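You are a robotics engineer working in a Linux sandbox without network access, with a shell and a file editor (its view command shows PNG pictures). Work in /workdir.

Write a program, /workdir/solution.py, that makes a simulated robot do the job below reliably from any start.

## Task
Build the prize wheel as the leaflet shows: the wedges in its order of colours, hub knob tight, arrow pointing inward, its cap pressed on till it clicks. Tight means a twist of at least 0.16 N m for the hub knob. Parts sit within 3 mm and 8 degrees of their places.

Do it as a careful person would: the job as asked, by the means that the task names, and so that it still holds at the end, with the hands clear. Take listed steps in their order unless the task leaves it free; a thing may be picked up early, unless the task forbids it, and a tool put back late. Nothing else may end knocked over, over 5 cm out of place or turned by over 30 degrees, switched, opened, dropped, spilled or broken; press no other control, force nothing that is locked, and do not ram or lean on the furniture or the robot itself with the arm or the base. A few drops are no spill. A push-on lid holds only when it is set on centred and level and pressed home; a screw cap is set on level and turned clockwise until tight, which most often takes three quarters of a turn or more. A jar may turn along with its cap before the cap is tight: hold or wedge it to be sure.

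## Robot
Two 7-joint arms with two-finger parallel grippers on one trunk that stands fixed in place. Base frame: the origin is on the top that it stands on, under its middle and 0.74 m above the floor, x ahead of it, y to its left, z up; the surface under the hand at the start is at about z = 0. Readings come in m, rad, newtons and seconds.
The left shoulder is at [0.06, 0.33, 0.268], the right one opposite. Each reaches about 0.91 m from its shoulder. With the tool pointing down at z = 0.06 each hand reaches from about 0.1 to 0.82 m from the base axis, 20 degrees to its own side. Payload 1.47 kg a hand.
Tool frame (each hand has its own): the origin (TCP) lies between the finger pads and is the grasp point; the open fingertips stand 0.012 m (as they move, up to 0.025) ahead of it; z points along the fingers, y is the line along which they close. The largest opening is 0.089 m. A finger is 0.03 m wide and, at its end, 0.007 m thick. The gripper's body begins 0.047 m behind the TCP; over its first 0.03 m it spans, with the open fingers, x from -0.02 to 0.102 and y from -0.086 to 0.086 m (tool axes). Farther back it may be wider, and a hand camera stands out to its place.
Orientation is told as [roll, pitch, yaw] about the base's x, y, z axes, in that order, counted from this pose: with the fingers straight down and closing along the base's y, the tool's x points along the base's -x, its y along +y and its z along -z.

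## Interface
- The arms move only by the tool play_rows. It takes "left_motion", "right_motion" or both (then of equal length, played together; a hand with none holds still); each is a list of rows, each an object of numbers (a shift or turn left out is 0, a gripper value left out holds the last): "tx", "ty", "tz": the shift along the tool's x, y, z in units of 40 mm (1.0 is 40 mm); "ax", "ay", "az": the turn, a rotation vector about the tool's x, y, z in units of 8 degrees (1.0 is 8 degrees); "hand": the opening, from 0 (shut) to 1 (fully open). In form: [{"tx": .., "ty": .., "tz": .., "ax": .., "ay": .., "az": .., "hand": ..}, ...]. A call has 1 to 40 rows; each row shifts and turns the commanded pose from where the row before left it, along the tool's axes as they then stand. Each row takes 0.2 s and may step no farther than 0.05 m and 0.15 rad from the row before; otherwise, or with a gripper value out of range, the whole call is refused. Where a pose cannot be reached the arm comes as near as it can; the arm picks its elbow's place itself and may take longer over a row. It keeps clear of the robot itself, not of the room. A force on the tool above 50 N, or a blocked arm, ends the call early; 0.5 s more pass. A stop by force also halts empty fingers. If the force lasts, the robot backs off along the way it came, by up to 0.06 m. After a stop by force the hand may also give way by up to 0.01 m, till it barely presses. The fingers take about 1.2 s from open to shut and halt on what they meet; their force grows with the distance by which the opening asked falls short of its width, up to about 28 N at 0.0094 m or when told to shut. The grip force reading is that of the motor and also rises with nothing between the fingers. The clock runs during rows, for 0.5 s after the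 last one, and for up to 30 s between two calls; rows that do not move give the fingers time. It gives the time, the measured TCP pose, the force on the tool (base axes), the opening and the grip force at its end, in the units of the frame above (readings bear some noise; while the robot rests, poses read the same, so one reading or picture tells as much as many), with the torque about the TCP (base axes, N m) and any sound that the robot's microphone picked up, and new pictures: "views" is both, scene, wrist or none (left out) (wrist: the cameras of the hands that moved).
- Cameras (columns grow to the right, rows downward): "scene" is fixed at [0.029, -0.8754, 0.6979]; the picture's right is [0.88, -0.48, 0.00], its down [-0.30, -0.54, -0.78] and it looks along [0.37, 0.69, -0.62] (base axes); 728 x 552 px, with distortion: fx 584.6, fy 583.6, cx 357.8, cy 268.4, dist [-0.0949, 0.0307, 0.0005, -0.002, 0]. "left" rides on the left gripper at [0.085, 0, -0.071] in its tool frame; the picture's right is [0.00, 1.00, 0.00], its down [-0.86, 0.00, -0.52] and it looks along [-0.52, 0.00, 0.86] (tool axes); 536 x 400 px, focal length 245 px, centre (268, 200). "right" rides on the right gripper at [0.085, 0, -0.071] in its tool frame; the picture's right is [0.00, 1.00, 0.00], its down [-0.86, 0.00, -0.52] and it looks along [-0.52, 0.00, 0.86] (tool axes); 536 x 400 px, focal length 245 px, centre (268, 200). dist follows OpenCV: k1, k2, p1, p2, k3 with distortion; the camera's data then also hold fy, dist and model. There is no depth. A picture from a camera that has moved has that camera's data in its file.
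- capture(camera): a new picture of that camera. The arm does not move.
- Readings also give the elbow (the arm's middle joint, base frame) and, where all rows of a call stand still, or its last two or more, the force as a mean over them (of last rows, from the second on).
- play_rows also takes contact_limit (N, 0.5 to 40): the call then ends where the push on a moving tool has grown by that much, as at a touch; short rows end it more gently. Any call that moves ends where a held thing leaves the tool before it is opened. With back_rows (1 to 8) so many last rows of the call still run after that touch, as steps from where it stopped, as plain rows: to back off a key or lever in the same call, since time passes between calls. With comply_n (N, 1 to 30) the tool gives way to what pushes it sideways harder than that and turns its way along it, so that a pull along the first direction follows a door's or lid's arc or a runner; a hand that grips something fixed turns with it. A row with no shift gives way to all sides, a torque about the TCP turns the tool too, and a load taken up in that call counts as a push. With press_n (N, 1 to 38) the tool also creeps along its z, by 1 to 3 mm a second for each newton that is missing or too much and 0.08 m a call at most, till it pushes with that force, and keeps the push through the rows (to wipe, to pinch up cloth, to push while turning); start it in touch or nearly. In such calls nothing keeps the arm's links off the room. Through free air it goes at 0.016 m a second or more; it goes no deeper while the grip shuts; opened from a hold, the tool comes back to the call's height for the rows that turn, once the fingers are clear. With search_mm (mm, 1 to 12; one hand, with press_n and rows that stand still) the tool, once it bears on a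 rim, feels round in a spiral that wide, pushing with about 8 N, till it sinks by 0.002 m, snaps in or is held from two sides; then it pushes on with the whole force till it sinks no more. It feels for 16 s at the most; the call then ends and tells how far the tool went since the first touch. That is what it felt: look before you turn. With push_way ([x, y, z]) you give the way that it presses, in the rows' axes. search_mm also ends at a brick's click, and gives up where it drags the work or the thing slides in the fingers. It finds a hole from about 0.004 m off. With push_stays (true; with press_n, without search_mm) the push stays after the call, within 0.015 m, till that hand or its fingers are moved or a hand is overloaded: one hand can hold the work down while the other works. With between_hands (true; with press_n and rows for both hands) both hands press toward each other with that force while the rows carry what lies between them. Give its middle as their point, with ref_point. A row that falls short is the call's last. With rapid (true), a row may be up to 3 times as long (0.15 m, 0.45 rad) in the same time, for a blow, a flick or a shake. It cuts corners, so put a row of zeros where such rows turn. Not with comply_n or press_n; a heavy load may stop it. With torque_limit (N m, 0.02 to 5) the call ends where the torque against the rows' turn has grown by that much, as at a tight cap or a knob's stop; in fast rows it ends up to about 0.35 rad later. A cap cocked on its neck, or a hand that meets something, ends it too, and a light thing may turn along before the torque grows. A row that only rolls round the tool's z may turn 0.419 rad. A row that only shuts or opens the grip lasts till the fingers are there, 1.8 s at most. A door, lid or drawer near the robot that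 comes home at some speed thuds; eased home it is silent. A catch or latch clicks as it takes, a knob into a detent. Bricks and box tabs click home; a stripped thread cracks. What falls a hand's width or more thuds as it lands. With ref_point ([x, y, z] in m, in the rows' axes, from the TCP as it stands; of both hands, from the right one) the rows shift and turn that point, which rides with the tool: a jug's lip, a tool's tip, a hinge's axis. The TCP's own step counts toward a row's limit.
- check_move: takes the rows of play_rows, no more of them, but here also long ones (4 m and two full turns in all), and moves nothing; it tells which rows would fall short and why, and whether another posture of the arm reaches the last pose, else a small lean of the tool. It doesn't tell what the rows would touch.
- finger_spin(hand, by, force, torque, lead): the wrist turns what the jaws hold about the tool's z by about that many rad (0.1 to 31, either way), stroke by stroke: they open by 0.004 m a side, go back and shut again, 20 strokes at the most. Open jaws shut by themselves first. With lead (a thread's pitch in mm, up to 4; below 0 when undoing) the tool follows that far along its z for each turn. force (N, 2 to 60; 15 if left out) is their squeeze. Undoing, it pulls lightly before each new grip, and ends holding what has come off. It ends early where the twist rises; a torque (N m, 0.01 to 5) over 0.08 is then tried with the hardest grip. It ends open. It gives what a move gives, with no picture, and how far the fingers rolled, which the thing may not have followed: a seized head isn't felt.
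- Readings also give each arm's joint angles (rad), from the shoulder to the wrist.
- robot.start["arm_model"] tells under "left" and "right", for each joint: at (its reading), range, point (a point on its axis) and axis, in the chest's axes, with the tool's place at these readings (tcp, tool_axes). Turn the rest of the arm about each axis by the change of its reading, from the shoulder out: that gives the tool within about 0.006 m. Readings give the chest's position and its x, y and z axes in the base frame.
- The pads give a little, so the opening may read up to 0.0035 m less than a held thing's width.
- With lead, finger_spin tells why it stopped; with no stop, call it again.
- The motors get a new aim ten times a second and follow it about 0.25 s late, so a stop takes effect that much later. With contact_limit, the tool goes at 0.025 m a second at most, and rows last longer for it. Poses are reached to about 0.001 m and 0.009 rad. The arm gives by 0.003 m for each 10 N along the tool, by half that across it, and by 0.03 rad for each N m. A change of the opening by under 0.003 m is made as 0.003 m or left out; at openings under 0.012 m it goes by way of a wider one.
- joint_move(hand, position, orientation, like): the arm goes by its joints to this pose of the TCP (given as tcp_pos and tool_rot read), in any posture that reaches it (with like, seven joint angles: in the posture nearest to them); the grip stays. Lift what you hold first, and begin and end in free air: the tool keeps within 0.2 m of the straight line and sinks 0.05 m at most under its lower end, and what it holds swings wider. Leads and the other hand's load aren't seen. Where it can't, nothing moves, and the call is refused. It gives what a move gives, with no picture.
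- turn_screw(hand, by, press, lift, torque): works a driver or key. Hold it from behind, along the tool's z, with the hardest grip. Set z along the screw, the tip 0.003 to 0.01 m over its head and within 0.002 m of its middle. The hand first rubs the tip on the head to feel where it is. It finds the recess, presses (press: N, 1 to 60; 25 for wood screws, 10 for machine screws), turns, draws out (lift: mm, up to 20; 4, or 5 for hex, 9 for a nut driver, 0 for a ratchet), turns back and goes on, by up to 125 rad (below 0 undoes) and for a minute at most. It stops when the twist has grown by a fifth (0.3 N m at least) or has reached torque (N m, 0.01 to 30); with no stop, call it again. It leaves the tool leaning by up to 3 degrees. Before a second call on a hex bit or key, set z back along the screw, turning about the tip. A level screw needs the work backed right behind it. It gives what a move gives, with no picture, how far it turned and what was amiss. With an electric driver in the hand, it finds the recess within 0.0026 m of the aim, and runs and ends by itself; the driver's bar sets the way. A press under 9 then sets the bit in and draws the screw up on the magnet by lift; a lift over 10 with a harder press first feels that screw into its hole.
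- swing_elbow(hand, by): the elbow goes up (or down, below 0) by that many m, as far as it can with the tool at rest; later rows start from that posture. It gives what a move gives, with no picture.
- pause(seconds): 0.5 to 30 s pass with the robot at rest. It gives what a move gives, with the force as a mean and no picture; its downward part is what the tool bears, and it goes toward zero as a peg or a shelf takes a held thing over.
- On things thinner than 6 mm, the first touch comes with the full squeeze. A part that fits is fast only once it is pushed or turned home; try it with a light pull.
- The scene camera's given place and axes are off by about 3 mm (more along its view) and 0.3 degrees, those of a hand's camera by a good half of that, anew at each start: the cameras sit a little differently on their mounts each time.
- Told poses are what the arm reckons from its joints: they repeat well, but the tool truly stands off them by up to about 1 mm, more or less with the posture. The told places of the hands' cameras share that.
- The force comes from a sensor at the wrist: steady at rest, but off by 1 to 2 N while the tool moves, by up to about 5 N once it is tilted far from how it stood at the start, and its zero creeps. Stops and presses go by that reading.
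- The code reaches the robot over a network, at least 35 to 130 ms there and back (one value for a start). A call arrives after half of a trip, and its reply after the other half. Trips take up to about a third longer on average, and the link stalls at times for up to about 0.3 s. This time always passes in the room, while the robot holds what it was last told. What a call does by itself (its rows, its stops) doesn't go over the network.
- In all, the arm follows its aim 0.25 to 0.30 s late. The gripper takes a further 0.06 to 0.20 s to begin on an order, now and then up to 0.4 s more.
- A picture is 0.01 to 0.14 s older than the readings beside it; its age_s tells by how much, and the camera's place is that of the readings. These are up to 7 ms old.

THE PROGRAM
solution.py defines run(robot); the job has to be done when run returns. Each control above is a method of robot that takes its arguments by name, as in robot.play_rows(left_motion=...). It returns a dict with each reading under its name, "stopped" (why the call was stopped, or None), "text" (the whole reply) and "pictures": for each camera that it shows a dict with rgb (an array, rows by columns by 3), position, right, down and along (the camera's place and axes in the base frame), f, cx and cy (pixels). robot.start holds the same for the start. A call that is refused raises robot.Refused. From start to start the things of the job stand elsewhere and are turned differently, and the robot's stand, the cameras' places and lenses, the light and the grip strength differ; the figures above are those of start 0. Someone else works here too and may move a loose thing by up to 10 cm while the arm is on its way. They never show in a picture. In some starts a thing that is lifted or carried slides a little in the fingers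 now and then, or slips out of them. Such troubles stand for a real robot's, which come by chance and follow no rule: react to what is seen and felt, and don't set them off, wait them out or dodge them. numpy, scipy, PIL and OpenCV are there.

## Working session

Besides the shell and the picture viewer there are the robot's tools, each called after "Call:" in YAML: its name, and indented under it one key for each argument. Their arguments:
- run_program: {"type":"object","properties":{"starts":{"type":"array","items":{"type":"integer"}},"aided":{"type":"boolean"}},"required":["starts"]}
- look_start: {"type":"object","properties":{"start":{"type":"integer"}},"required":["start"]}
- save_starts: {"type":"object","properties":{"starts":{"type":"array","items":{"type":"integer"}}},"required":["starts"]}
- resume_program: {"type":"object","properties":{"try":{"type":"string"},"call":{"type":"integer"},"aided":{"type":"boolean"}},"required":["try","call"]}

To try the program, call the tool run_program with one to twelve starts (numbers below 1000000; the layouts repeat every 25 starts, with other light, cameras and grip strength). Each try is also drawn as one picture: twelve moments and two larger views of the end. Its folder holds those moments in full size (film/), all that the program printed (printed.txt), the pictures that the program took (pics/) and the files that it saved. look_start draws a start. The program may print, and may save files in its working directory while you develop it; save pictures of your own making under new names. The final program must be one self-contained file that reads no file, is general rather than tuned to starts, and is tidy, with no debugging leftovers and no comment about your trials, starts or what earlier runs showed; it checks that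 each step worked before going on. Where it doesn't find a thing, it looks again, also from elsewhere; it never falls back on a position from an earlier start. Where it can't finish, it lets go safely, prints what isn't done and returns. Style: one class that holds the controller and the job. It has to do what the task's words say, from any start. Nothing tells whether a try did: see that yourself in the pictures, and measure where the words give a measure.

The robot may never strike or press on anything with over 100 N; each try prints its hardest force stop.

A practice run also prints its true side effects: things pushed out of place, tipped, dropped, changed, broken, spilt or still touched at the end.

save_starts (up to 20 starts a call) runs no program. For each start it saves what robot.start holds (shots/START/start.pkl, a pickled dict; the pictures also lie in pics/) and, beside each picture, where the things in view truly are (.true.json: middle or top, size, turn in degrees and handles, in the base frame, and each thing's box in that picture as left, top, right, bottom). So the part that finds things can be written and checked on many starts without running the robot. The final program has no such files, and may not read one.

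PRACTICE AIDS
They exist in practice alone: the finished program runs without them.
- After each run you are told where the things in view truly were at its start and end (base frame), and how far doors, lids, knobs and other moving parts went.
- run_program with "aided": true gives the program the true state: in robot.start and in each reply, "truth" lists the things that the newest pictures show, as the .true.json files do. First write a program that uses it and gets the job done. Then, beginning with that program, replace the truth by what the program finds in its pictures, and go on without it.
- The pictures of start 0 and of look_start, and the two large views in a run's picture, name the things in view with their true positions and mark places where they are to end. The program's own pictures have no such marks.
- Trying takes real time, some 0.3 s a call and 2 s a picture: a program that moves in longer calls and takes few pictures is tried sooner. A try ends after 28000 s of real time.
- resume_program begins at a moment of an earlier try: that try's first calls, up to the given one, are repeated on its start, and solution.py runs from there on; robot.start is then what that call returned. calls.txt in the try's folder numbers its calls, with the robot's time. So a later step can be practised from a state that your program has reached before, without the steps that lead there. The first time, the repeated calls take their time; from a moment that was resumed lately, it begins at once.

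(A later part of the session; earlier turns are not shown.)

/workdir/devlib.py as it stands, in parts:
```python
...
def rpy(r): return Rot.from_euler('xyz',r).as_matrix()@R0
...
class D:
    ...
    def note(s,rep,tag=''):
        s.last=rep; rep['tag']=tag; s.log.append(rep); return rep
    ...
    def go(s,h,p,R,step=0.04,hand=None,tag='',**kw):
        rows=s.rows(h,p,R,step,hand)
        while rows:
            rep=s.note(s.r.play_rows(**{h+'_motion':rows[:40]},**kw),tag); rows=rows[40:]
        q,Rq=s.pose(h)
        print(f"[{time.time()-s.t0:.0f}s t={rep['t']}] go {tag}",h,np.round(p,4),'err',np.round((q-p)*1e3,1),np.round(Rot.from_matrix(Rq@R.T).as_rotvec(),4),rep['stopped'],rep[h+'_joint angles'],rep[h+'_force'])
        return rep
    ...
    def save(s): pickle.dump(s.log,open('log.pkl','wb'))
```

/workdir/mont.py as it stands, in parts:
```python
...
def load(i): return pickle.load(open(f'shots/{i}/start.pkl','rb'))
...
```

View /workdir/tmp/a.png

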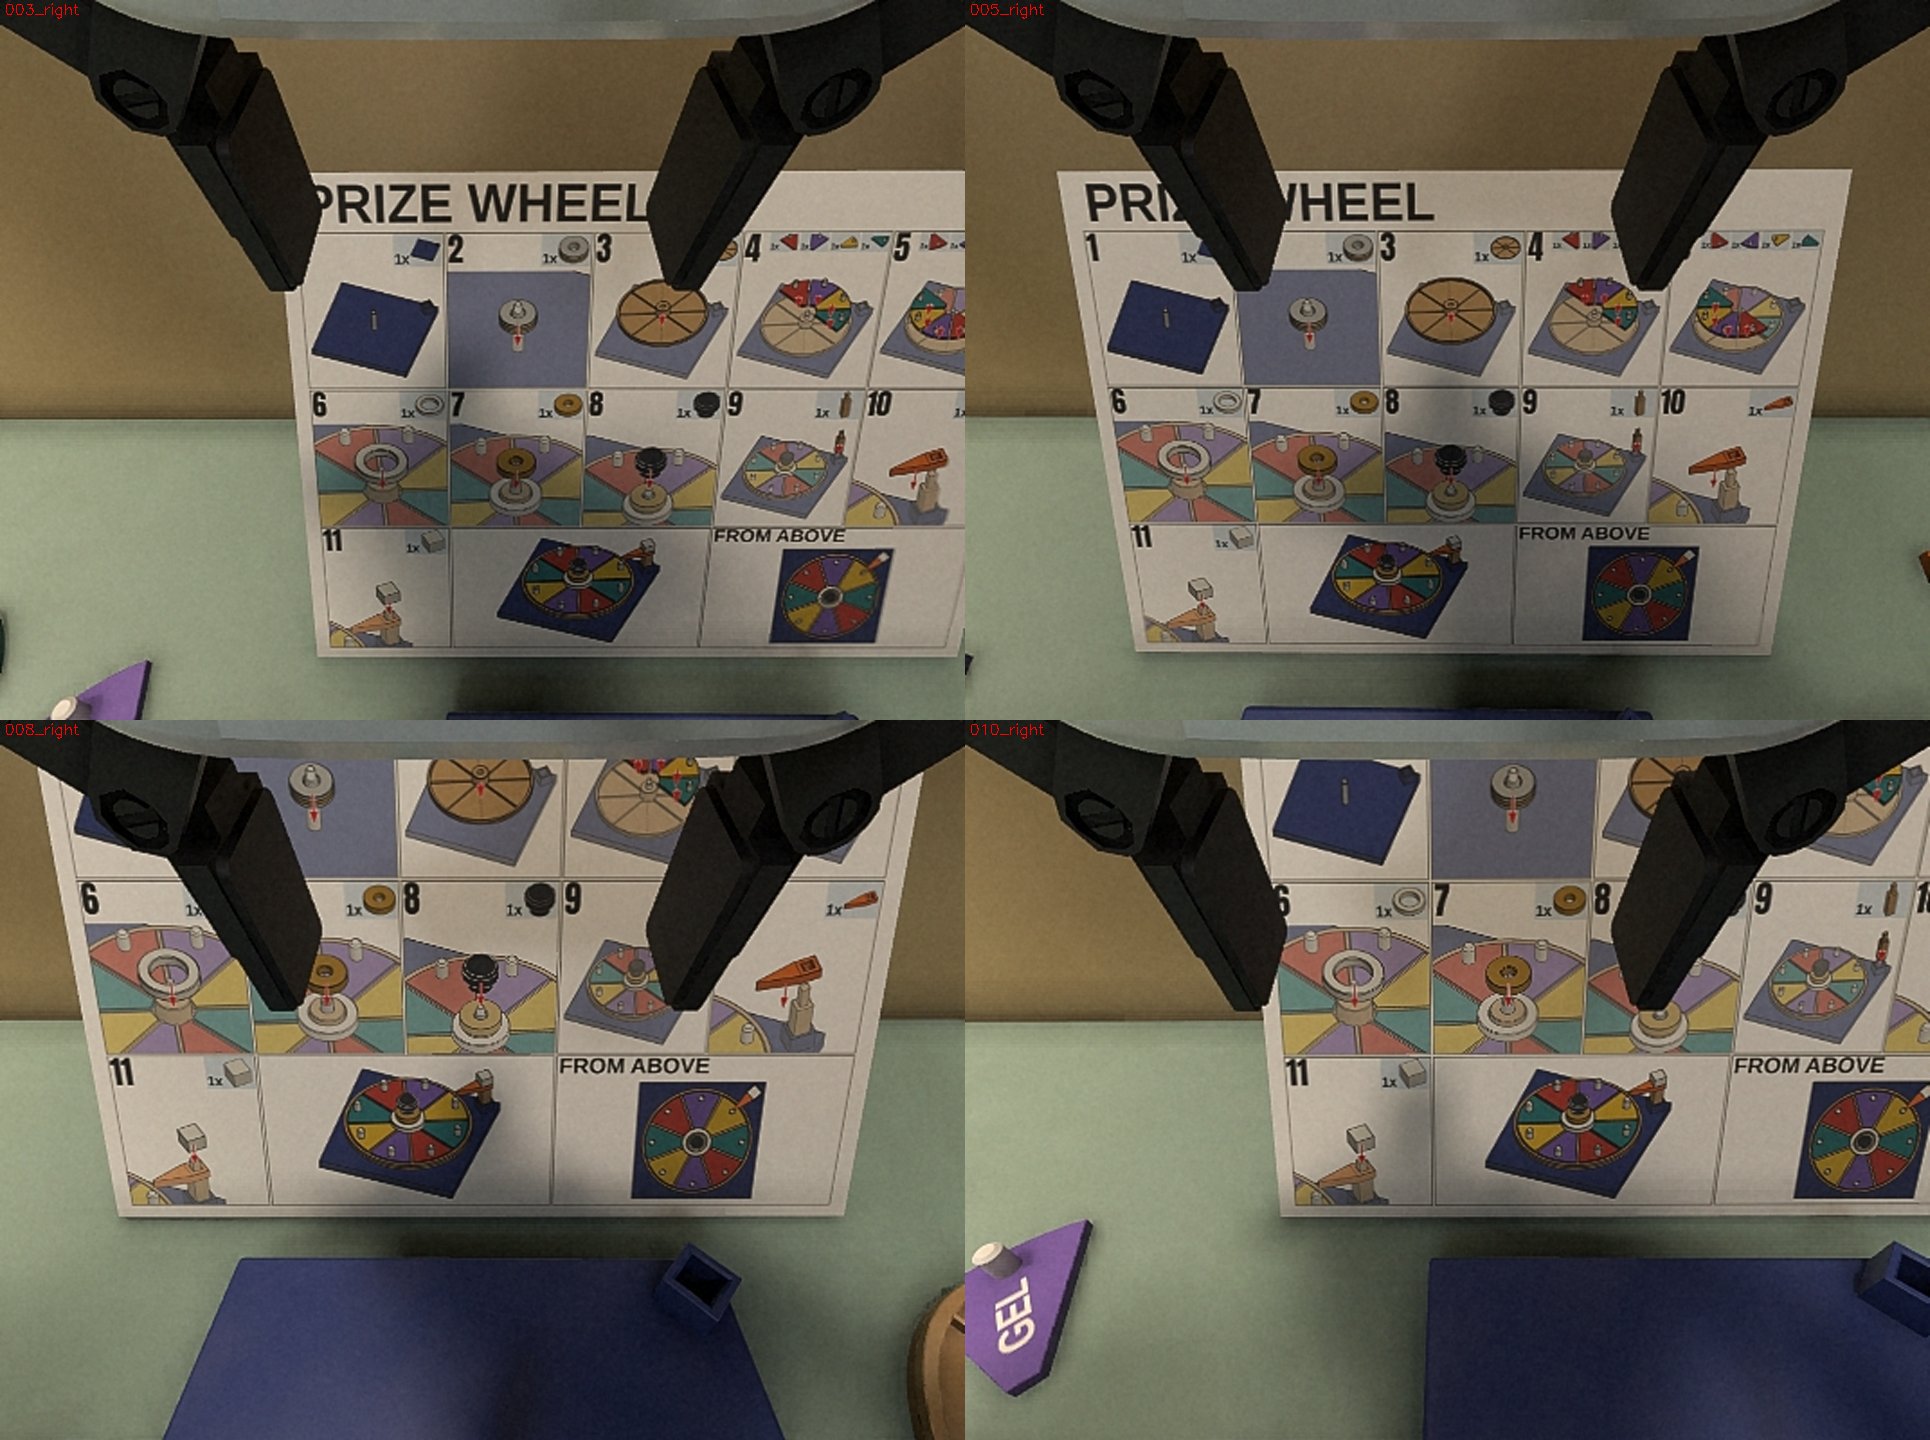

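View /workdir/tmp/b.png

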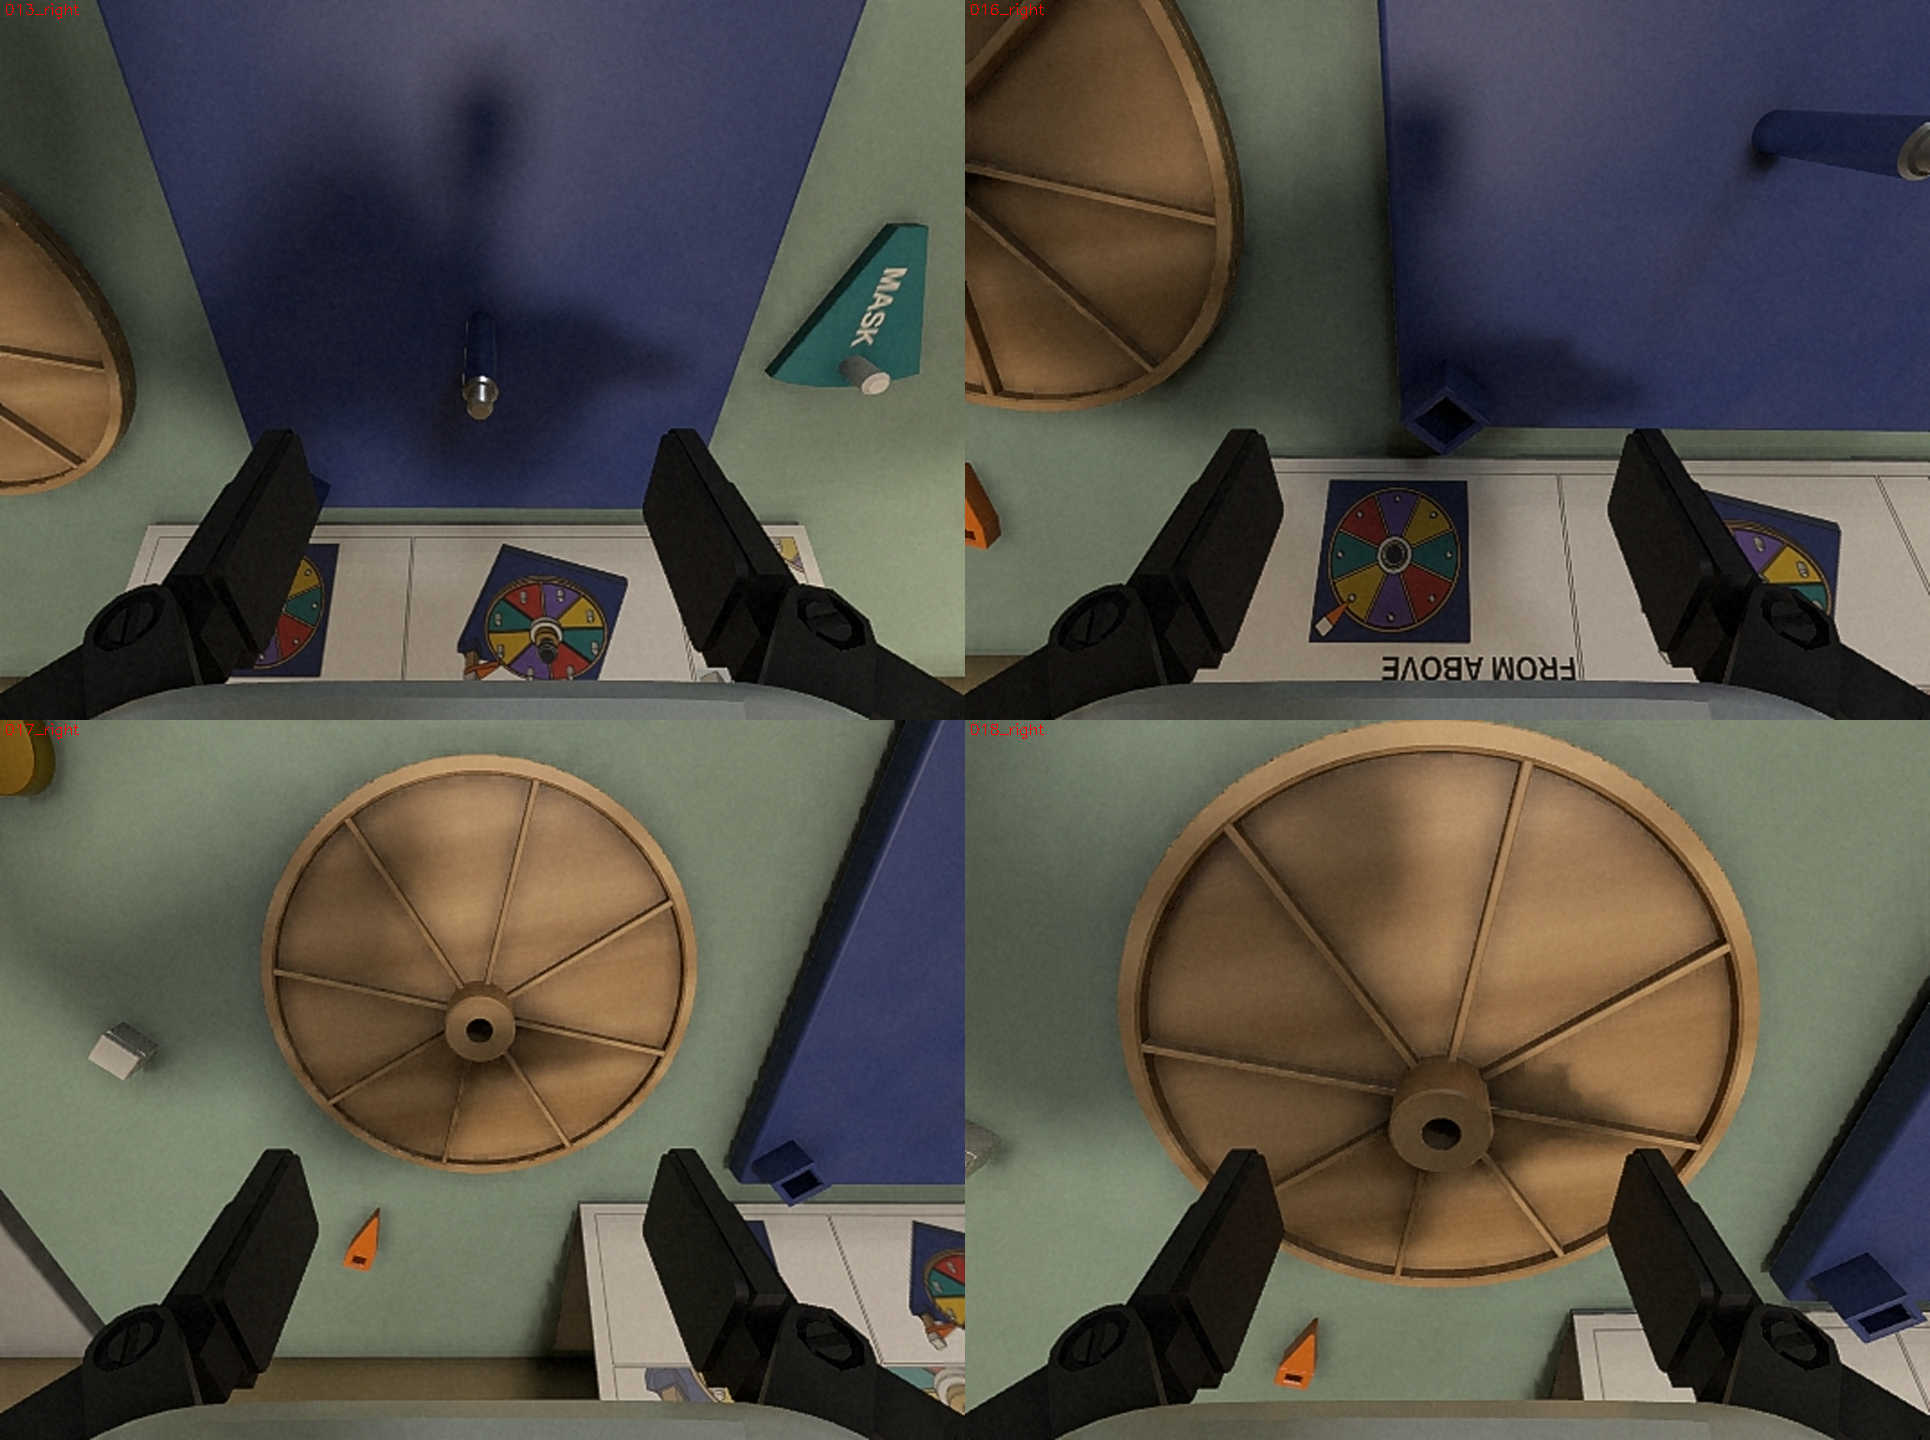

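```bash
cd /workdir && cat > ex2.py <<'E'
def run(robot):
    d=D(robot)
    P=dict(bearing=(0.178,-0.388),ring=(0.149,-0.242),spacer=(0.28,-0.442),arrow=(0.573,-0.332),knob=(0.192,-0.156),cap=(0.417,-0.443))
    try:
        h='right'
        for k in range(3):
            r=d.note(robot.play_rows(right_motion=[dict(tx=0.)])); print(r['right_tcp_pos'],r['right_tool_rot'])
        for k in range(8):
            r=d.note(robot.play_rows(right_motion=[dict(tx=0.005)])); print('0.2mm',r['right_tcp_pos'],r['right_tool_rot'],r['right_joint angles'])
        for k in range(8):
            r=d.note(robot.play_rows(right_motion=[dict(tx=-0.005)])); print('-0.2mm',r['right_tcp_pos'],r['right_tool_rot'],r['right_joint angles'])
        for k in range(4):
            r=d.note(robot.play_rows(right_motion=[dict(ty=1),dict(ty=-1)])); print('there and back',r['right_tcp_pos'],r['right_tool_rot'],r['right_joint angles'])
            r=d.note(robot.pause(seconds=1)); print('  pause',r['right_tcp_pos'],r['right_tool_rot'],r['right_joint angles'])
        def views(h,name,p,yaws,zt):
            p=np.array([p[0],p[1],0.])
            for yaw in yaws:
                u=np.array([np.cos(yaw),np.sin(yaw),0])
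                d.go(h,p+[0,0,zt+0.06],rpy([0,0,yaw]),tag=name)
                d.go(h,p+[0,0,zt+0.02],rpy([0,0,yaw]),views='wrist',tag=name)
                d.go(h,p+u*0.06+[0,0,zt+0.02],rpy([0,0,yaw]),views='wrist',tag=name)
            d.go(h,p+[0,0,zt+0.09],rpy([0,0,yaw]),tag=name)
        d.go(h,[0.417,-0.443,0.15],rpy([0,0,0]))
        views(h,'cap',P['cap'],[0,1.0],0.016)
        views(h,'arrow',P['arrow'],[-1.2,0],0.012)
        views(h,'spacer',P['spacer'],[-0.8],0.012)
        views(h,'bearing',P['bearing'],[-1.5],0.012)
        d.go(h,[0.3,-0.33,0.15],rpy([0,0,0]))
        views(h,'knob',P['knob'],[0.3],0.027)
        views(h,'ring',P['ring'],[1.6],0.012)
        d.go(h,[0.3,-0.33,0.2],rpy([0,0,0]))
        d.go(h,[0.385,0.033,0.2],rpy([0,0,0]))
        views(h,'axle',(0.385,0.033),[0,1.0],0.083)
        d.go(h,[0.3,-0.33,0.2],rpy([0,0,0]))
        h='left'
        views(h,'post',(0.382,0.291),[0,-0.8],0.073)
        d.go(h,[0.44,0.291,0.15],rpy([0,-0.5,0]))
        d.go(h,[0.42,0.291,0.09],rpy([0,-0.5,0]),views='wrist',tag='postside')
        d.go(h,[0.44,0.291,0.15],rpy([0,0,0]))
        views(h,'wedge',(0.341,0.436),[0,-1.48],0.026)
    finally:
        d.save()
E
cat devlib.py ex2.py > solution.py
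```

```text
(no output)
```

Call:
run_program:
  starts: [19]

```text
start 19: the program ran to its end; ended at 107 s after 86 calls; force stops 0; side effects: none; picture: runs/004_start19/film.png
truly, at the start (base frame, m): wheel base middle [0.385, 0.033, 0.042], turned -90.0 degrees; thrust bearing middle [0.178, -0.388, 0.006], turned -39.0 degrees; wheel disc middle [0.394, -0.25, 0.015], turned -80.0 degrees; teal wedge middle [0.387, 0.215, 0.013], turned 2.0 degrees; yellow wedge middle [0.341, 0.436, 0.013], turned -85.0 degrees; purple wedge middle [0.485, 0.356, 0.013], turned 41.0 degrees; teal wedge middle [0.517, 0.486, 0.013], turned -54.0 degrees; purple wedge middle [0.302, 0.313, 0.013], turned 180.0 degrees; keeper ring middle [0.149, -0.242, 0.006], turned 153.0 degrees; brass spacer middle [0.28, -0.442, 0.005], turned 62.0 degrees; pointer post middle [0.382, 0.291, 0.037], turned -90.0 degrees; pointer arrow middle [0.573, -0.332, 0.005], turned -22.0 degrees; hub knob middle [0.192, -0.156, 0.014], turned 13.0 degrees; pointer cap middle [0.417, -0.443, 0.008], turned 134.0 degrees; leaflet middle [0.633, 0.03, 0.133], turned -90.0 degrees
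truly, at the end (base frame, m): wheel base middle [0.385, 0.033, 0.042], turned -90.0 degrees; thrust bearing middle [0.178, -0.388, 0.006], turned -39.0 degrees; wheel disc middle [0.394, -0.25, 0.015], turned -80.0 degrees; teal wedge middle [0.387, 0.215, 0.013], turned 2.0 degrees; yellow wedge middle [0.341, 0.436, 0.013], turned -85.0 degrees; purple wedge middle [0.485, 0.356, 0.013], turned 41.0 degrees; teal wedge middle [0.517, 0.486, 0.013], turned -54.0 degrees; purple wedge middle [0.302, 0.313, 0.013], turned 180.0 degrees; brass spacer middle [0.28, -0.442, 0.005], turned 62.0 degrees; pointer post middle [0.382, 0.291, 0.037], turned -90.0 degrees; pointer arrow middle [0.573, -0.332, 0.005], turned -22.0 degrees; hub knob middle [0.192, -0.156, 0.014], turned 13.0 degrees; pointer cap middle [0.417, -0.443, 0.008], turned 134.0 degrees; wipes roll middle [0.266, -0.675, 0.047], turned 180.0 degrees
 [0.442 0.291 0.093] err [ 0.  -1.  -0.1] [-0.002  0.     0.   ] None [1.492, -0.278, -1.407, 2.519, -0.424, 0.714, -2.723] [0.1, -0.1, 0.3]
[127s t=89.2] go post left [0.382 0.291 0.133] err [-0.2  0.5  0.3] [ 0.     0.    -0.001] None [1.398, -1.0, -1.19, 2.608, -0.963, 1.258, -3.065] [0.3, 0.3, 0.2]
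[129s t=90.2] go post left [0.382 0.291 0.093] err [-0.3  0.9 -1.3] [0.0022 0.0049 0.002 ] None [1.442, -0.955, -1.335, 2.644, -1.059, 1.145, -3.035] [0.1, 0.6, 0.3]
[131s t=91.2] go post left [0.4238 0.248  0.093 ] err [ 0.1 -1.2  0.9] [ 0.0063 -0.0065  0.001 ] None [1.726, -0.881, -1.452, 2.487, -1.04, 1.108, -2.951] [-0.6, 0.0, 0.1]
[132s t=92.7] go post left [0.382 0.291 0.163] err [-0.9  0.8  0.1] [-0.0022 -0.0021 -0.001 ] None [1.407, -1.061, -1.11, 2.566, -0.923, 1.37, -3.058] [0.6, -0.2, 0.4]
[135s t=94.9] go  left [0.44  0.291 0.15 ] err [ 1.1 -0.2 -0.7] [-0.0062  0.002   0.0017] None [1.199, -0.944, -1.161, 2.772, -1.454, 0.831, -2.035] [-0.2, 0.1, -0.3]
[137s t=95.9] go postside left [0.42  0.291 0.09 ] err [-0.5 -0.3 -0.1] [ 0.0026 -0.003  -0.0006] None [1.246, -0.881, -1.363, 2.847, -1.745, 0.737, -1.848] [-0.7, 0.0, 0.3]
[138s t=97.3] go  left [0.44  0.291 0.15 ] err [ 0.1  0.1 -0.1] [-0.005  0.    -0.005] None [1.541, -0.843, -1.297, 2.41, -0.876, 1.199, -2.368] [0.1, 0.4, 0.2]
[141s t=99.7] go wedge left [0.341 0.436 0.086] err [-0.1  0.7  1.7] [0.005 0.    0.005] None [0.906, -1.079, -1.307, 2.719, -1.133, 1.23, -2.663] [0.2, 0.0, 0.3]
[143s t=100.7] go wedge left [0.341 0.436 0.046] err [-0.1  0.3  0.1] [ 0.005  0.005 -0.004] None [0.974, -1.035, -1.48, 2.731, -1.262, 1.126, -2.627] [0.4, 0.4, 0.4]
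[146s t=102.5] go wedge left [0.401 0.436 0.046] err [-0.4 -0.1  0. ] [-0.007 -0.002  0.003] None [1.232, -1.025, -1.583, 2.545, -1.244, 1.115, -2.583] [-0.2, 0.2, 0.6]
[148s t=104.2] go wedge left [0.341 0.436 0.086] err [ 36.6   0.6 -25.1] [-0.0078 -0.0012  0.923 ] None [1.189, -1.696, -1.421, 2.592, -1.504, 1.749, -3.063] [0.6, 0.4, 0.3]
[150s t=105.0] go wedge left [0.341 0.436 0.046] err [36.3 -0.4 14.7] [-0.0018 -0.0011  0.918 ] None [1.225, -1.871, -1.388, 2.592, -1.578, 1.92, -3.058] [0.0, 0.1, 0.6]
[152s t=105.8] go wedge left [0.3464 0.3762 0.046 ] err [30.  59.1 13.9] [0.0018 0.0011 0.913 ] None [1.236, -1.932, -1.379, 2.594, -1.604, 1.977, -3.061] [0.0, 0.1, 0.2]
[153s t=106.6] go wedge left [0.341 0.436 0.116] err [ 34.8   0.1 -56.4] [-0.0049  0.008   0.913 ] None [1.232, -1.932, -1.379, 2.59, -1.597, 1.977, -3.067] [0.2, -0.1, 0.4]
```

```bash
cd /workdir; cut -c1-200 runs/004_start19/printed.txt | head -72; python3 - <<'E'
import pickle
L=pickle.load(open('runs/004_start19/log.pkl','rb'))
import cv2,numpy as np
ims=[]
for i,r in enumerate(L[1:],1):
    for c,p in r['pictures'].items():
        print(i,r['tag'],c,end='; ')
E
```

```text
[0.3713, -0.127, 0.3492] [-0.002, 0.0, -0.003]
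[0.3713, -0.127, 0.3492] [-0.002, 0.0, -0.003]
[0.3713, -0.127, 0.3492] [-0.002, 0.0, -0.003]
0.2mm [0.3713, -0.127, 0.3492] [-0.002, 0.0, -0.003] [1.049, -0.391, -0.374, 2.049, -0.141, 1.461, -2.423]
0.2mm [0.3713, -0.127, 0.3492] [-0.002, 0.0, -0.003] [1.049, -0.391, -0.374, 2.049, -0.141, 1.461, -2.423]
0.2mm [0.3713, -0.127, 0.3492] [-0.002, 0.0, -0.003] [1.049, -0.391, -0.374, 2.049, -0.141, 1.461, -2.423]
0.2mm [0.3705, -0.1262, 0.3487] [-0.002, 0.0, -0.003] [1.049, -0.393, -0.372, 2.051, -0.141, 1.461, -2.419]
0.2mm [0.3706, -0.1262, 0.3487] [-0.002, 0.0, -0.003] [1.049, -0.393, -0.372, 2.051, -0.141, 1.461, -2.419]
0.2mm [0.3706, -0.1262, 0.3487] [-0.002, 0.0, -0.003] [1.049, -0.393, -0.372, 2.051, -0.141, 1.461, -2.419]
0.2mm [0.3706, -0.1262, 0.3487] [-0.002, 0.0, -0.003] [1.049, -0.393, -0.372, 2.051, -0.141, 1.461, -2.419]
0.2mm [0.3699, -0.1276, 0.3488] [-0.002, 0.0, -0.003] [1.047, -0.396, -0.372, 2.054, -0.143, 1.461, -2.419]
-0.2mm [0.3699, -0.1276, 0.3488] [-0.002, 0.0, -0.003] [1.047, -0.396, -0.372, 2.054, -0.143, 1.461, -2.419]
-0.2mm [0.3699, -0.1276, 0.3488] [-0.002, 0.0, -0.003] [1.047, -0.396, -0.372, 2.054, -0.143, 1.461, -2.419]
-0.2mm [0.3699, -0.1276, 0.3488] [-0.002, 0.0, -0.003] [1.047, -0.396, -0.372, 2.054, -0.143, 1.461, -2.419]
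-0.2mm [0.3702, -0.1264, 0.3487] [-0.002, 0.0, -0.003] [1.049, -0.393, -0.372, 2.051, -0.141, 1.461, -2.419]
-0.2mm [0.3702, -0.1265, 0.3487] [-0.002, 0.0, -0.003] [1.049, -0.393, -0.372, 2.051, -0.141, 1.461, -2.419]
-0.2mm [0.3713, -0.1269, 0.3487] [-0.002, 0.0, -0.003] [1.047, -0.391, -0.374, 2.049, -0.141, 1.459, -2.423]
-0.2mm [0.3712, -0.1269, 0.3487] [-0.002, 0.0, -0.003] [1.047, -0.391, -0.374, 2.049, -0.141, 1.459, -2.423]
-0.2mm [0.3712, -0.1269, 0.3487] [-0.002, 0.0, -0.003] [1.047, -0.391, -0.374, 2.049, -0.141, 1.459, -2.423]
there and back [0.3709, -0.1263, 0.349] [0.0, 0.0, -0.003] [1.04, -0.389, -0.367, 2.051, -0.138, 1.459, -2.424]
  pause [0.371, -0.1262, 0.3489] [-0.002, 0.0, -0.003] [1.04, -0.389, -0.367, 2.049, -0.14, 1.459, -2.423]
there and back [0.3708, -0.1264, 0.3482] [0.0, 0.0, -0.002] [1.033, -0.391, -0.361, 2.053, -0.136, 1.457, -2.428]
  pause [0.3712, -0.1267, 0.349] [-0.002, 0.0, -0.003] [1.033, -0.389, -0.363, 2.049, -0.136, 1.459, -2.426]
there and back [0.371, -0.1263, 0.3485] [0.0, 0.0, -0.002] [1.026, -0.387, -0.356, 2.051, -0.134, 1.457, -2.428]
  pause [0.3712, -0.1265, 0.3486] [-0.002, 0.0, -0.003] [1.026, -0.387, -0.356, 2.051, -0.134, 1.457, -2.428]
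there and back [0.3712, -0.1267, 0.3484] [-0.002, 0.0, -0.003] [1.019, -0.387, -0.351, 2.053, -0.133, 1.456, -2.431]
  pause [0.3713, -0.1268, 0.3483] [-0.002, 0.0, -0.003] [1.019, -0.386, -0.351, 2.051, -0.133, 1.457, -2.431]
[37s t=28.8] go  right [ 0.417 -0.443  0.15 ] err [-0.6 -0.3  0.8] [-0.002  0.001 -0.003] None [0.941, -0.576, -1.183, 2.466, -0.635, 1.018, -2.946] [0.4, 0.3, 0.1]
[39s t=29.8] go cap right [ 0.417 -0.443  0.076] err [ 0.7  0.5 -0.4] [0.002 0.002 0.003] None [1.211, -0.579, -1.546, 2.519, -0.827, 0.836, -2.843] [0.3, 0.2, -0.1]
[40s t=30.6] go cap right [ 0.417 -0.443  0.036] err [-0.1 -0.7  0.2] [0.002 0.002 0.002] None [1.384, -0.571, -1.775, 2.525, -0.922, 0.723, -2.789] [0.5, 0.2, 0.0]
[42s t=31.6] go cap right [ 0.477 -0.443  0.036] err [0.2 0.9 0.2] [ 0.    -0.004  0.   ] None [1.653, -0.663, -1.929, 2.323, -0.934, 0.799, -2.749] [0.2, 0.1, -0.3]
[45s t=33.5] go cap right [ 0.417 -0.443  0.076] err [ 26.9   0.3 -17. ] [ 0.0035 -0.0036 -0.44  ] None [1.417, -1.726, -1.415, 2.374, -1.569, 1.784, -3.065] [0.3, 0.2, -0.2]
[46s t=34.3] go cap right [ 0.417 -0.443  0.036] err [26.8  0.4 22.7] [ 0.0014 -0.0014 -0.44  ] None [1.421, -1.723, -1.415, 2.372, -1.567, 1.785, -3.063] [0.4, 0.2, 0.0]
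[48s t=35.1] go cap right [ 0.4494 -0.3925  0.036 ] err [ -6.4 -49.6  21.7] [ 0.0028 -0.0029 -0.44  ] None [1.426, -1.784, -1.4, 2.375, -1.599, 1.838, -3.063] [0.5, 0.2, -0.2]
[49s t=35.9] go cap right [ 0.417 -0.443  0.106] err [ 26.1   0.8 -48.3] [ 0.0014 -0.0014 -0.44  ] None [1.426, -1.782, -1.4, 2.375, -1.599, 1.838, -3.063] [0.4, 0.2, -0.1]
[54s t=39.3] go arrow right [ 0.573 -0.332  0.072] err [ 0.  -0.3 -0.8] [-0.0037  0.0039 -0.001 ] None [1.997, -1.562, -1.45, 1.939, -1.518, 1.686, -1.143] [0.4, -0.1, -0.2]
[56s t=40.1] go arrow right [ 0.573 -0.332  0.032] err [ 0.2  0.1 -0.3] [ 0.0052 -0.0023  0.003 ] None [1.981, -1.599, -1.529, 1.957, -1.58, 1.616, -1.148] [0.5, 0.5, -0.1]
[58s t=41.1] go arrow right [ 0.5947 -0.3879  0.032 ] err [-0.1 -0.5  0.8] [-0.0007  0.0019 -0.004 ] None [1.95, -1.602, -1.52, 1.852, -1.587, 1.63, -1.279] [0.4, 0.3, -0.4]
[61s t=43.8] go arrow right [ 0.573 -0.332  0.072] err [-0.5  0.9 -0.2] [-0.003 -0.003  0.002] None [1.991, -1.566, -1.447, 1.953, -1.525, 1.682, -2.34] [0.3, 0.0, -0.5]
[63s t=44.6] go arrow right [ 0.573 -0.332  0.032] err [ 0.5 -0.9 -0.6] [-0.002  0.002  0.   ] None [1.986, -1.597, -1.529, 1.953, -1.578, 1.621, -2.346] [0.3, 0.2, 0.0]
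[65s t=45.6] go arrow right [ 0.633 -0.332  0.032] err [-0.2 -0.6 -0.4] [0.    0.005 0.   ] None [2.157, -1.597, -1.522, 1.693, -1.588, 1.627, -2.435] [0.5, 0.4, -0.3]
[66s t=46.8] go arrow right [ 0.573 -0.332  0.102] err [-1.4  0.6  0.4] [-0.002 -0.008 -0.   ] None [1.995, -1.527, -1.395, 1.939, -1.473, 1.716, -2.339] [0.7, 0.2, -0.3]
[69s t=49.1] go spacer right [ 0.28  -0.442  0.072] err [ 0.5  0.8 -0.5] [0.0078 0.002  0.002 ] None [0.75, -1.674, -1.346, 2.871, -1.374, 1.728, -1.859] [0.6, 0.2, -0.4]
[71s t=50.0] go spacer right [ 0.28  -0.442  0.032] err [-0.5 -0.9  0.5] [-0.0042  0.0015 -0.006 ] None [0.71, -1.658, -1.524, 2.899, -1.55, 1.67, -1.868] [0.3, 0.3, -0.4]
[73s t=51.0] go spacer right [ 0.3218 -0.485   0.032 ] err [ 0.8  0.2 -0.4] [-0.0028  0.      0.002 ] None [0.867, -1.655, -1.525, 2.705, -1.569, 1.667, -1.916] [0.5, 0.4, -0.2]
[74s t=52.2] go spacer right [ 0.28  -0.442  0.102] err [-1.1  0.6  0.5] [ 0.0007 -0.0035  0.004 ] None [0.777, -1.672, -1.208, 2.848, -1.251, 1.766, -1.85] [0.7, 0.5, -0.2]
[76s t=53.8] go bearing right [ 0.178 -0.388  0.072] err [ 20.5 -10.4   6.8] [ 0.0032 -0.0016  0.128 ] None [0.361, -2.021, -1.246, 3.164, -1.232, 2.012, -1.384] [0.8, 0.3, -0.3]
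[78s t=54.6] go bearing right [ 0.178 -0.388  0.032] err [ 20.4 -10.6  45.6] [0.0034 0.0045 0.121 ] None [0.363, -2.012, -1.251, 3.163, -1.237, 2.009, -1.374] [0.7, 0.4, -0.2]
[79s t=55.5] go bearing right [ 0.1822 -0.4478  0.032 ] err [14.6 39.9 37.8] [0.0085 0.0131 0.1041] None [0.316, -2.016, -1.323, 3.156, -1.304, 2.023, -1.408] [0.5, 0.5, -0.2]
[80s t=56.3] go bearing right [ 0.178 -0.388  0.102] err [ 15.1 -15.5 -22.9] [0.0077 0.0119 0.078 ] None [0.333, -2.03, -1.243, 3.159, -1.222, 2.032, -1.361] [0.7, -0.1, -0.4]
[84s t=59.1] go  right [ 0.3  -0.33  0.15] err [0.3 0.  0.3] [-0.004  0.     0.   ] None [1.297, -1.625, -1.014, 2.784, -1.061, 1.812, -2.155] [0.8, 0.1, 0.0]
[86s t=61.0] go knob right [ 0.192 -0.156  0.087] err [-0.7  0.1 -0.1] [ 0.0015 -0.0016  0.    ] None [1.894, -1.358, -1.155, 2.983, -1.131, 1.422, -1.695] [0.6, 0.3, -0.5]
[88s t=61.9] go knob right [ 0.192 -0.156  0.047] err [0.3 0.  0.1] [-0.0006  0.0019 -0.    ] None [1.911, -1.288, -1.358, 3.004, -1.319, 1.319, -1.67] [0.5, 0.3, -0.4]
[90s t=62.9] go knob right [ 0.2493 -0.1383  0.047 ] err [ 1.4  0.4 -0.5] [-0.0031  0.0032  0.    ] None [2.028, -1.25, -1.445, 2.82, -1.346, 1.307, -1.744] [0.6, 0.4, -0.4]
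[92s t=64.4] go knob right [ 0.192 -0.156  0.117] err [-1.2 -1.  -0.3] [ 0.0049 -0.0058 -0.002 ] None [1.894, -1.386, -1.014, 2.95, -1.0, 1.484, -1.71] [0.4, 0.2, -0.7]
[94s t=66.2] go ring right [ 0.149 -0.242  0.072] err [22.8 47.7 25.2] [ 7.80e-03  6.00e-04 -7.17e-01] None [1.716, -1.644, -1.052, 3.096, -1.058, 1.66, -2.349] [0.7, 0.5, -0.5]
[96s t=67.0] go ring right [ 0.149 -0.242  0.032] err [22.9 47.7 65.2] [ 7.40e-03 -4.00e-04 -7.17e-01] None [1.717, -1.644, -1.051, 3.094, -1.058, 1.66, -2.347] [0.7, 0.5, -0.5]
[98s t=68.0] go ring right [ 0.1472 -0.182   0.032 ] err [18.5 -9.6 48. ] [ 5.0e-04  2.0e-03 -5.3e-01] None [1.723, -1.628, -1.148, 3.122, -1.147, 1.635, -2.506] [0.9, 0.2, -0.4]
[99s t=68.8] go ring right [ 0.149 -0.242  0.102] err [ 16.7  50.4 -21.9] [ 5.00e-04  2.00e-03 -5.32e-01] None [1.721, -1.628, -1.147, 3.122, -1.147, 1.635, -2.506] [0.9, 0.3, -0.4]
[100s t=69.6] go  right [ 0.3  -0.33  0.2 ] err [-126.7  130.3 -112.8] [ 0.0019 -0.0013  1.007 ] None [1.676, -1.665, -1.112, 3.114, -1.114, 1.676, -2.498] [0.8, 0.4, -0.4]
[103s t=72.1] go  right [0.385 0.033 0.2  ] err [0.1 0.2 0.7] [-0.002 -0.002 -0.   ] None [2.712, -1.011, -1.419, 1.939, -0.998, 1.501, -1.609] [0.1, 0.2, -0.4]
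[105s t=73.1] go axle right [0.385 0.033 0.143] err [ 0.7 -0.2 -0.7] [-0.001  0.002  0.   ] None [2.723, -1.054, -1.529, 2.012, -1.08, 1.393, -1.583] [0.7, 0.2, -0.4]
[106s t=74.1] go axle right [0.385 0.033 0.103] err [-0.4 -0.1  0.1] [ 0.002 -0.002  0.   ] None [2.735, -1.101, -1.6, 2.053, -1.161, 1.333, -1.552] [0.8, 0.3, -0.4]
[108s t=75.2] go axle right [0.445 0.033 0.103] err [ 0.2 -0.2  0.3] [ 0.002  0.002 -0.   ] None [2.784, -1.122, -1.66, 1.878, -1.159, 1.361, -1.686] [0.6, 0.1, -0.4]
[111s t=77.4] go axle right [0.385 0.033 0.143] err [-0.8  0.4 -0.3] [0.0028 0.0006 0.002 ] None [2.731, -1.169, -1.471, 2.009, -1.164, 1.485, -2.541] [0.4, 0.5, -0.4]
[113s t=78.4] go axle right [0.385 0.033 0.103] err [ 0.8 -0.4 -0.4] [-0.0042  0.0027 -0.002 ] None [2.744, -1.211, -1.548, 2.035, -1.236, 1.436, -2.522] [0.4, 0.4, -0.4]
[115s t=79.5] go axle right [0.4174 0.0835 0.103 ] err [-0.4 -0.5  0.5] [-0.0052 -0.0026 -0.003 ] None [2.939, -1.215, -1.621, 1.796, -1.236, 1.452, -2.574] [0.2, 0.1, -0.4]
[116s t=80.7] go axle right [0.385 0.033 0.173] err [-0.3 -0.2  0.1] [ 0.01   -0.0029 -0.002 ] None [2.721, -1.148, -1.41, 1.983, -1.126, 1.531, -2.55] [0.6, 0.5, -0.2]
[119s t=83.3] go  right [ 0.3  -0.33  0.2 ] err [ 1.5 -0.1  1.1] [0.001 0.002 0.005] None [1.36, -1.56, -0.86, 2.674, -0.911, 1.859, -2.152] [0.6, 0.4, -0.1]
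[121s t=85.1] go post left [0.382 0.291 0.133] err [-0.2  0.3  0.3] [ 0.002  0.003 -0.   ] None [1.091, -0.597, -0.969, 2.653, -0.604, 0.956, -2.546] [-0.1, 0.4, 0.0]
[123s t=86.1] go post left [0.382 0.291 0.093] err [0.7 0.5 0.5] [-0.002 -0.003 -0.   ] None [1.145, -0.482, -1.086, 2.704, -0.623, 0.778, -2.559] [-0.2, 0.1, 0.3]
[125s t=87.2] go post left [0.442 0.291 0.093] err [ 0.  -1.  -0.1] [-0.002  0.     0.   ] None [1.492, -0.278, -1.407, 2.519, -0.424, 0.714, -2.723] [0.1, -0.1, 0.3]
30 cap right; 31 cap right; 33 cap right; 34 cap right; 37 arrow right; 38 arrow right; 40 arrow right; 41 arrow right; 44 spacer right; 45 spacer right; 48 bearing right; 49 bearing right; 53 knob right; 54 knob right; 57 ring right; 58 ring right; 63 axle right; 64 axle right; 66 axle right; 67 axle right; 71 post left; 72 post left; 74 post left; 75 post left; 78 postside left; 81 wedge left; 82 wedge left; 84 wedge left; 85 wedge left; 
```

```bash
cd /workdir && cat > showlog.py <<'E'
import sys,pickle,cv2,numpy as np
# showlog.py run cols scale crop(w,h) idx:u,v ...
L=pickle.load(open(sys.argv[1]+'/log.pkl','rb')); cols=int(sys.argv[2]); sc=float(sys.argv[3]); w,h=map(int,sys.argv[4].split(','))
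ims=[]
for a in sys.argv[5:]:
    i,*c=a.split(':'); p=list(L[int(i)]['pictures'].values())[0]; im=p['rgb'][:,:,::-1]
    u,v=map(int,c[0].split(',')) if c else (268,200)
    im=cv2.getRectSubPix(np.ascontiguousarray(im),(w,h),(u,v))
    im=(255*(im/255.)**0.7).astype(np.uint8)
    im=cv2.resize(im,None,fx=sc,fy=sc,interpolation=cv2.INTER_CUBIC); cv2.putText(im,i,(4,14),0,.5,(0,0,255),1); ims.append(im)
while len(ims)%cols: ims.append(ims[0]*0)
cv2.imwrite('tmp/a.png',np.vstack([np.hstack(ims[j:j+cols]) for j in range(0,len(ims),cols)]))
E
python3 showlog.py runs/004_start19 5 2.6 150,150 30:268,235 31:268,120 37:268,235 38:268,120 41:268,120 44:268,235 45:268,120 49:268,150 53:268,215 54:268,120 58:268,150 63:268,215 64:268,120 66:268,215 67:268,120 71:268,205 72:268,120 74:268,205 75:268,120 78:268,140
```

```text
(no output)
```

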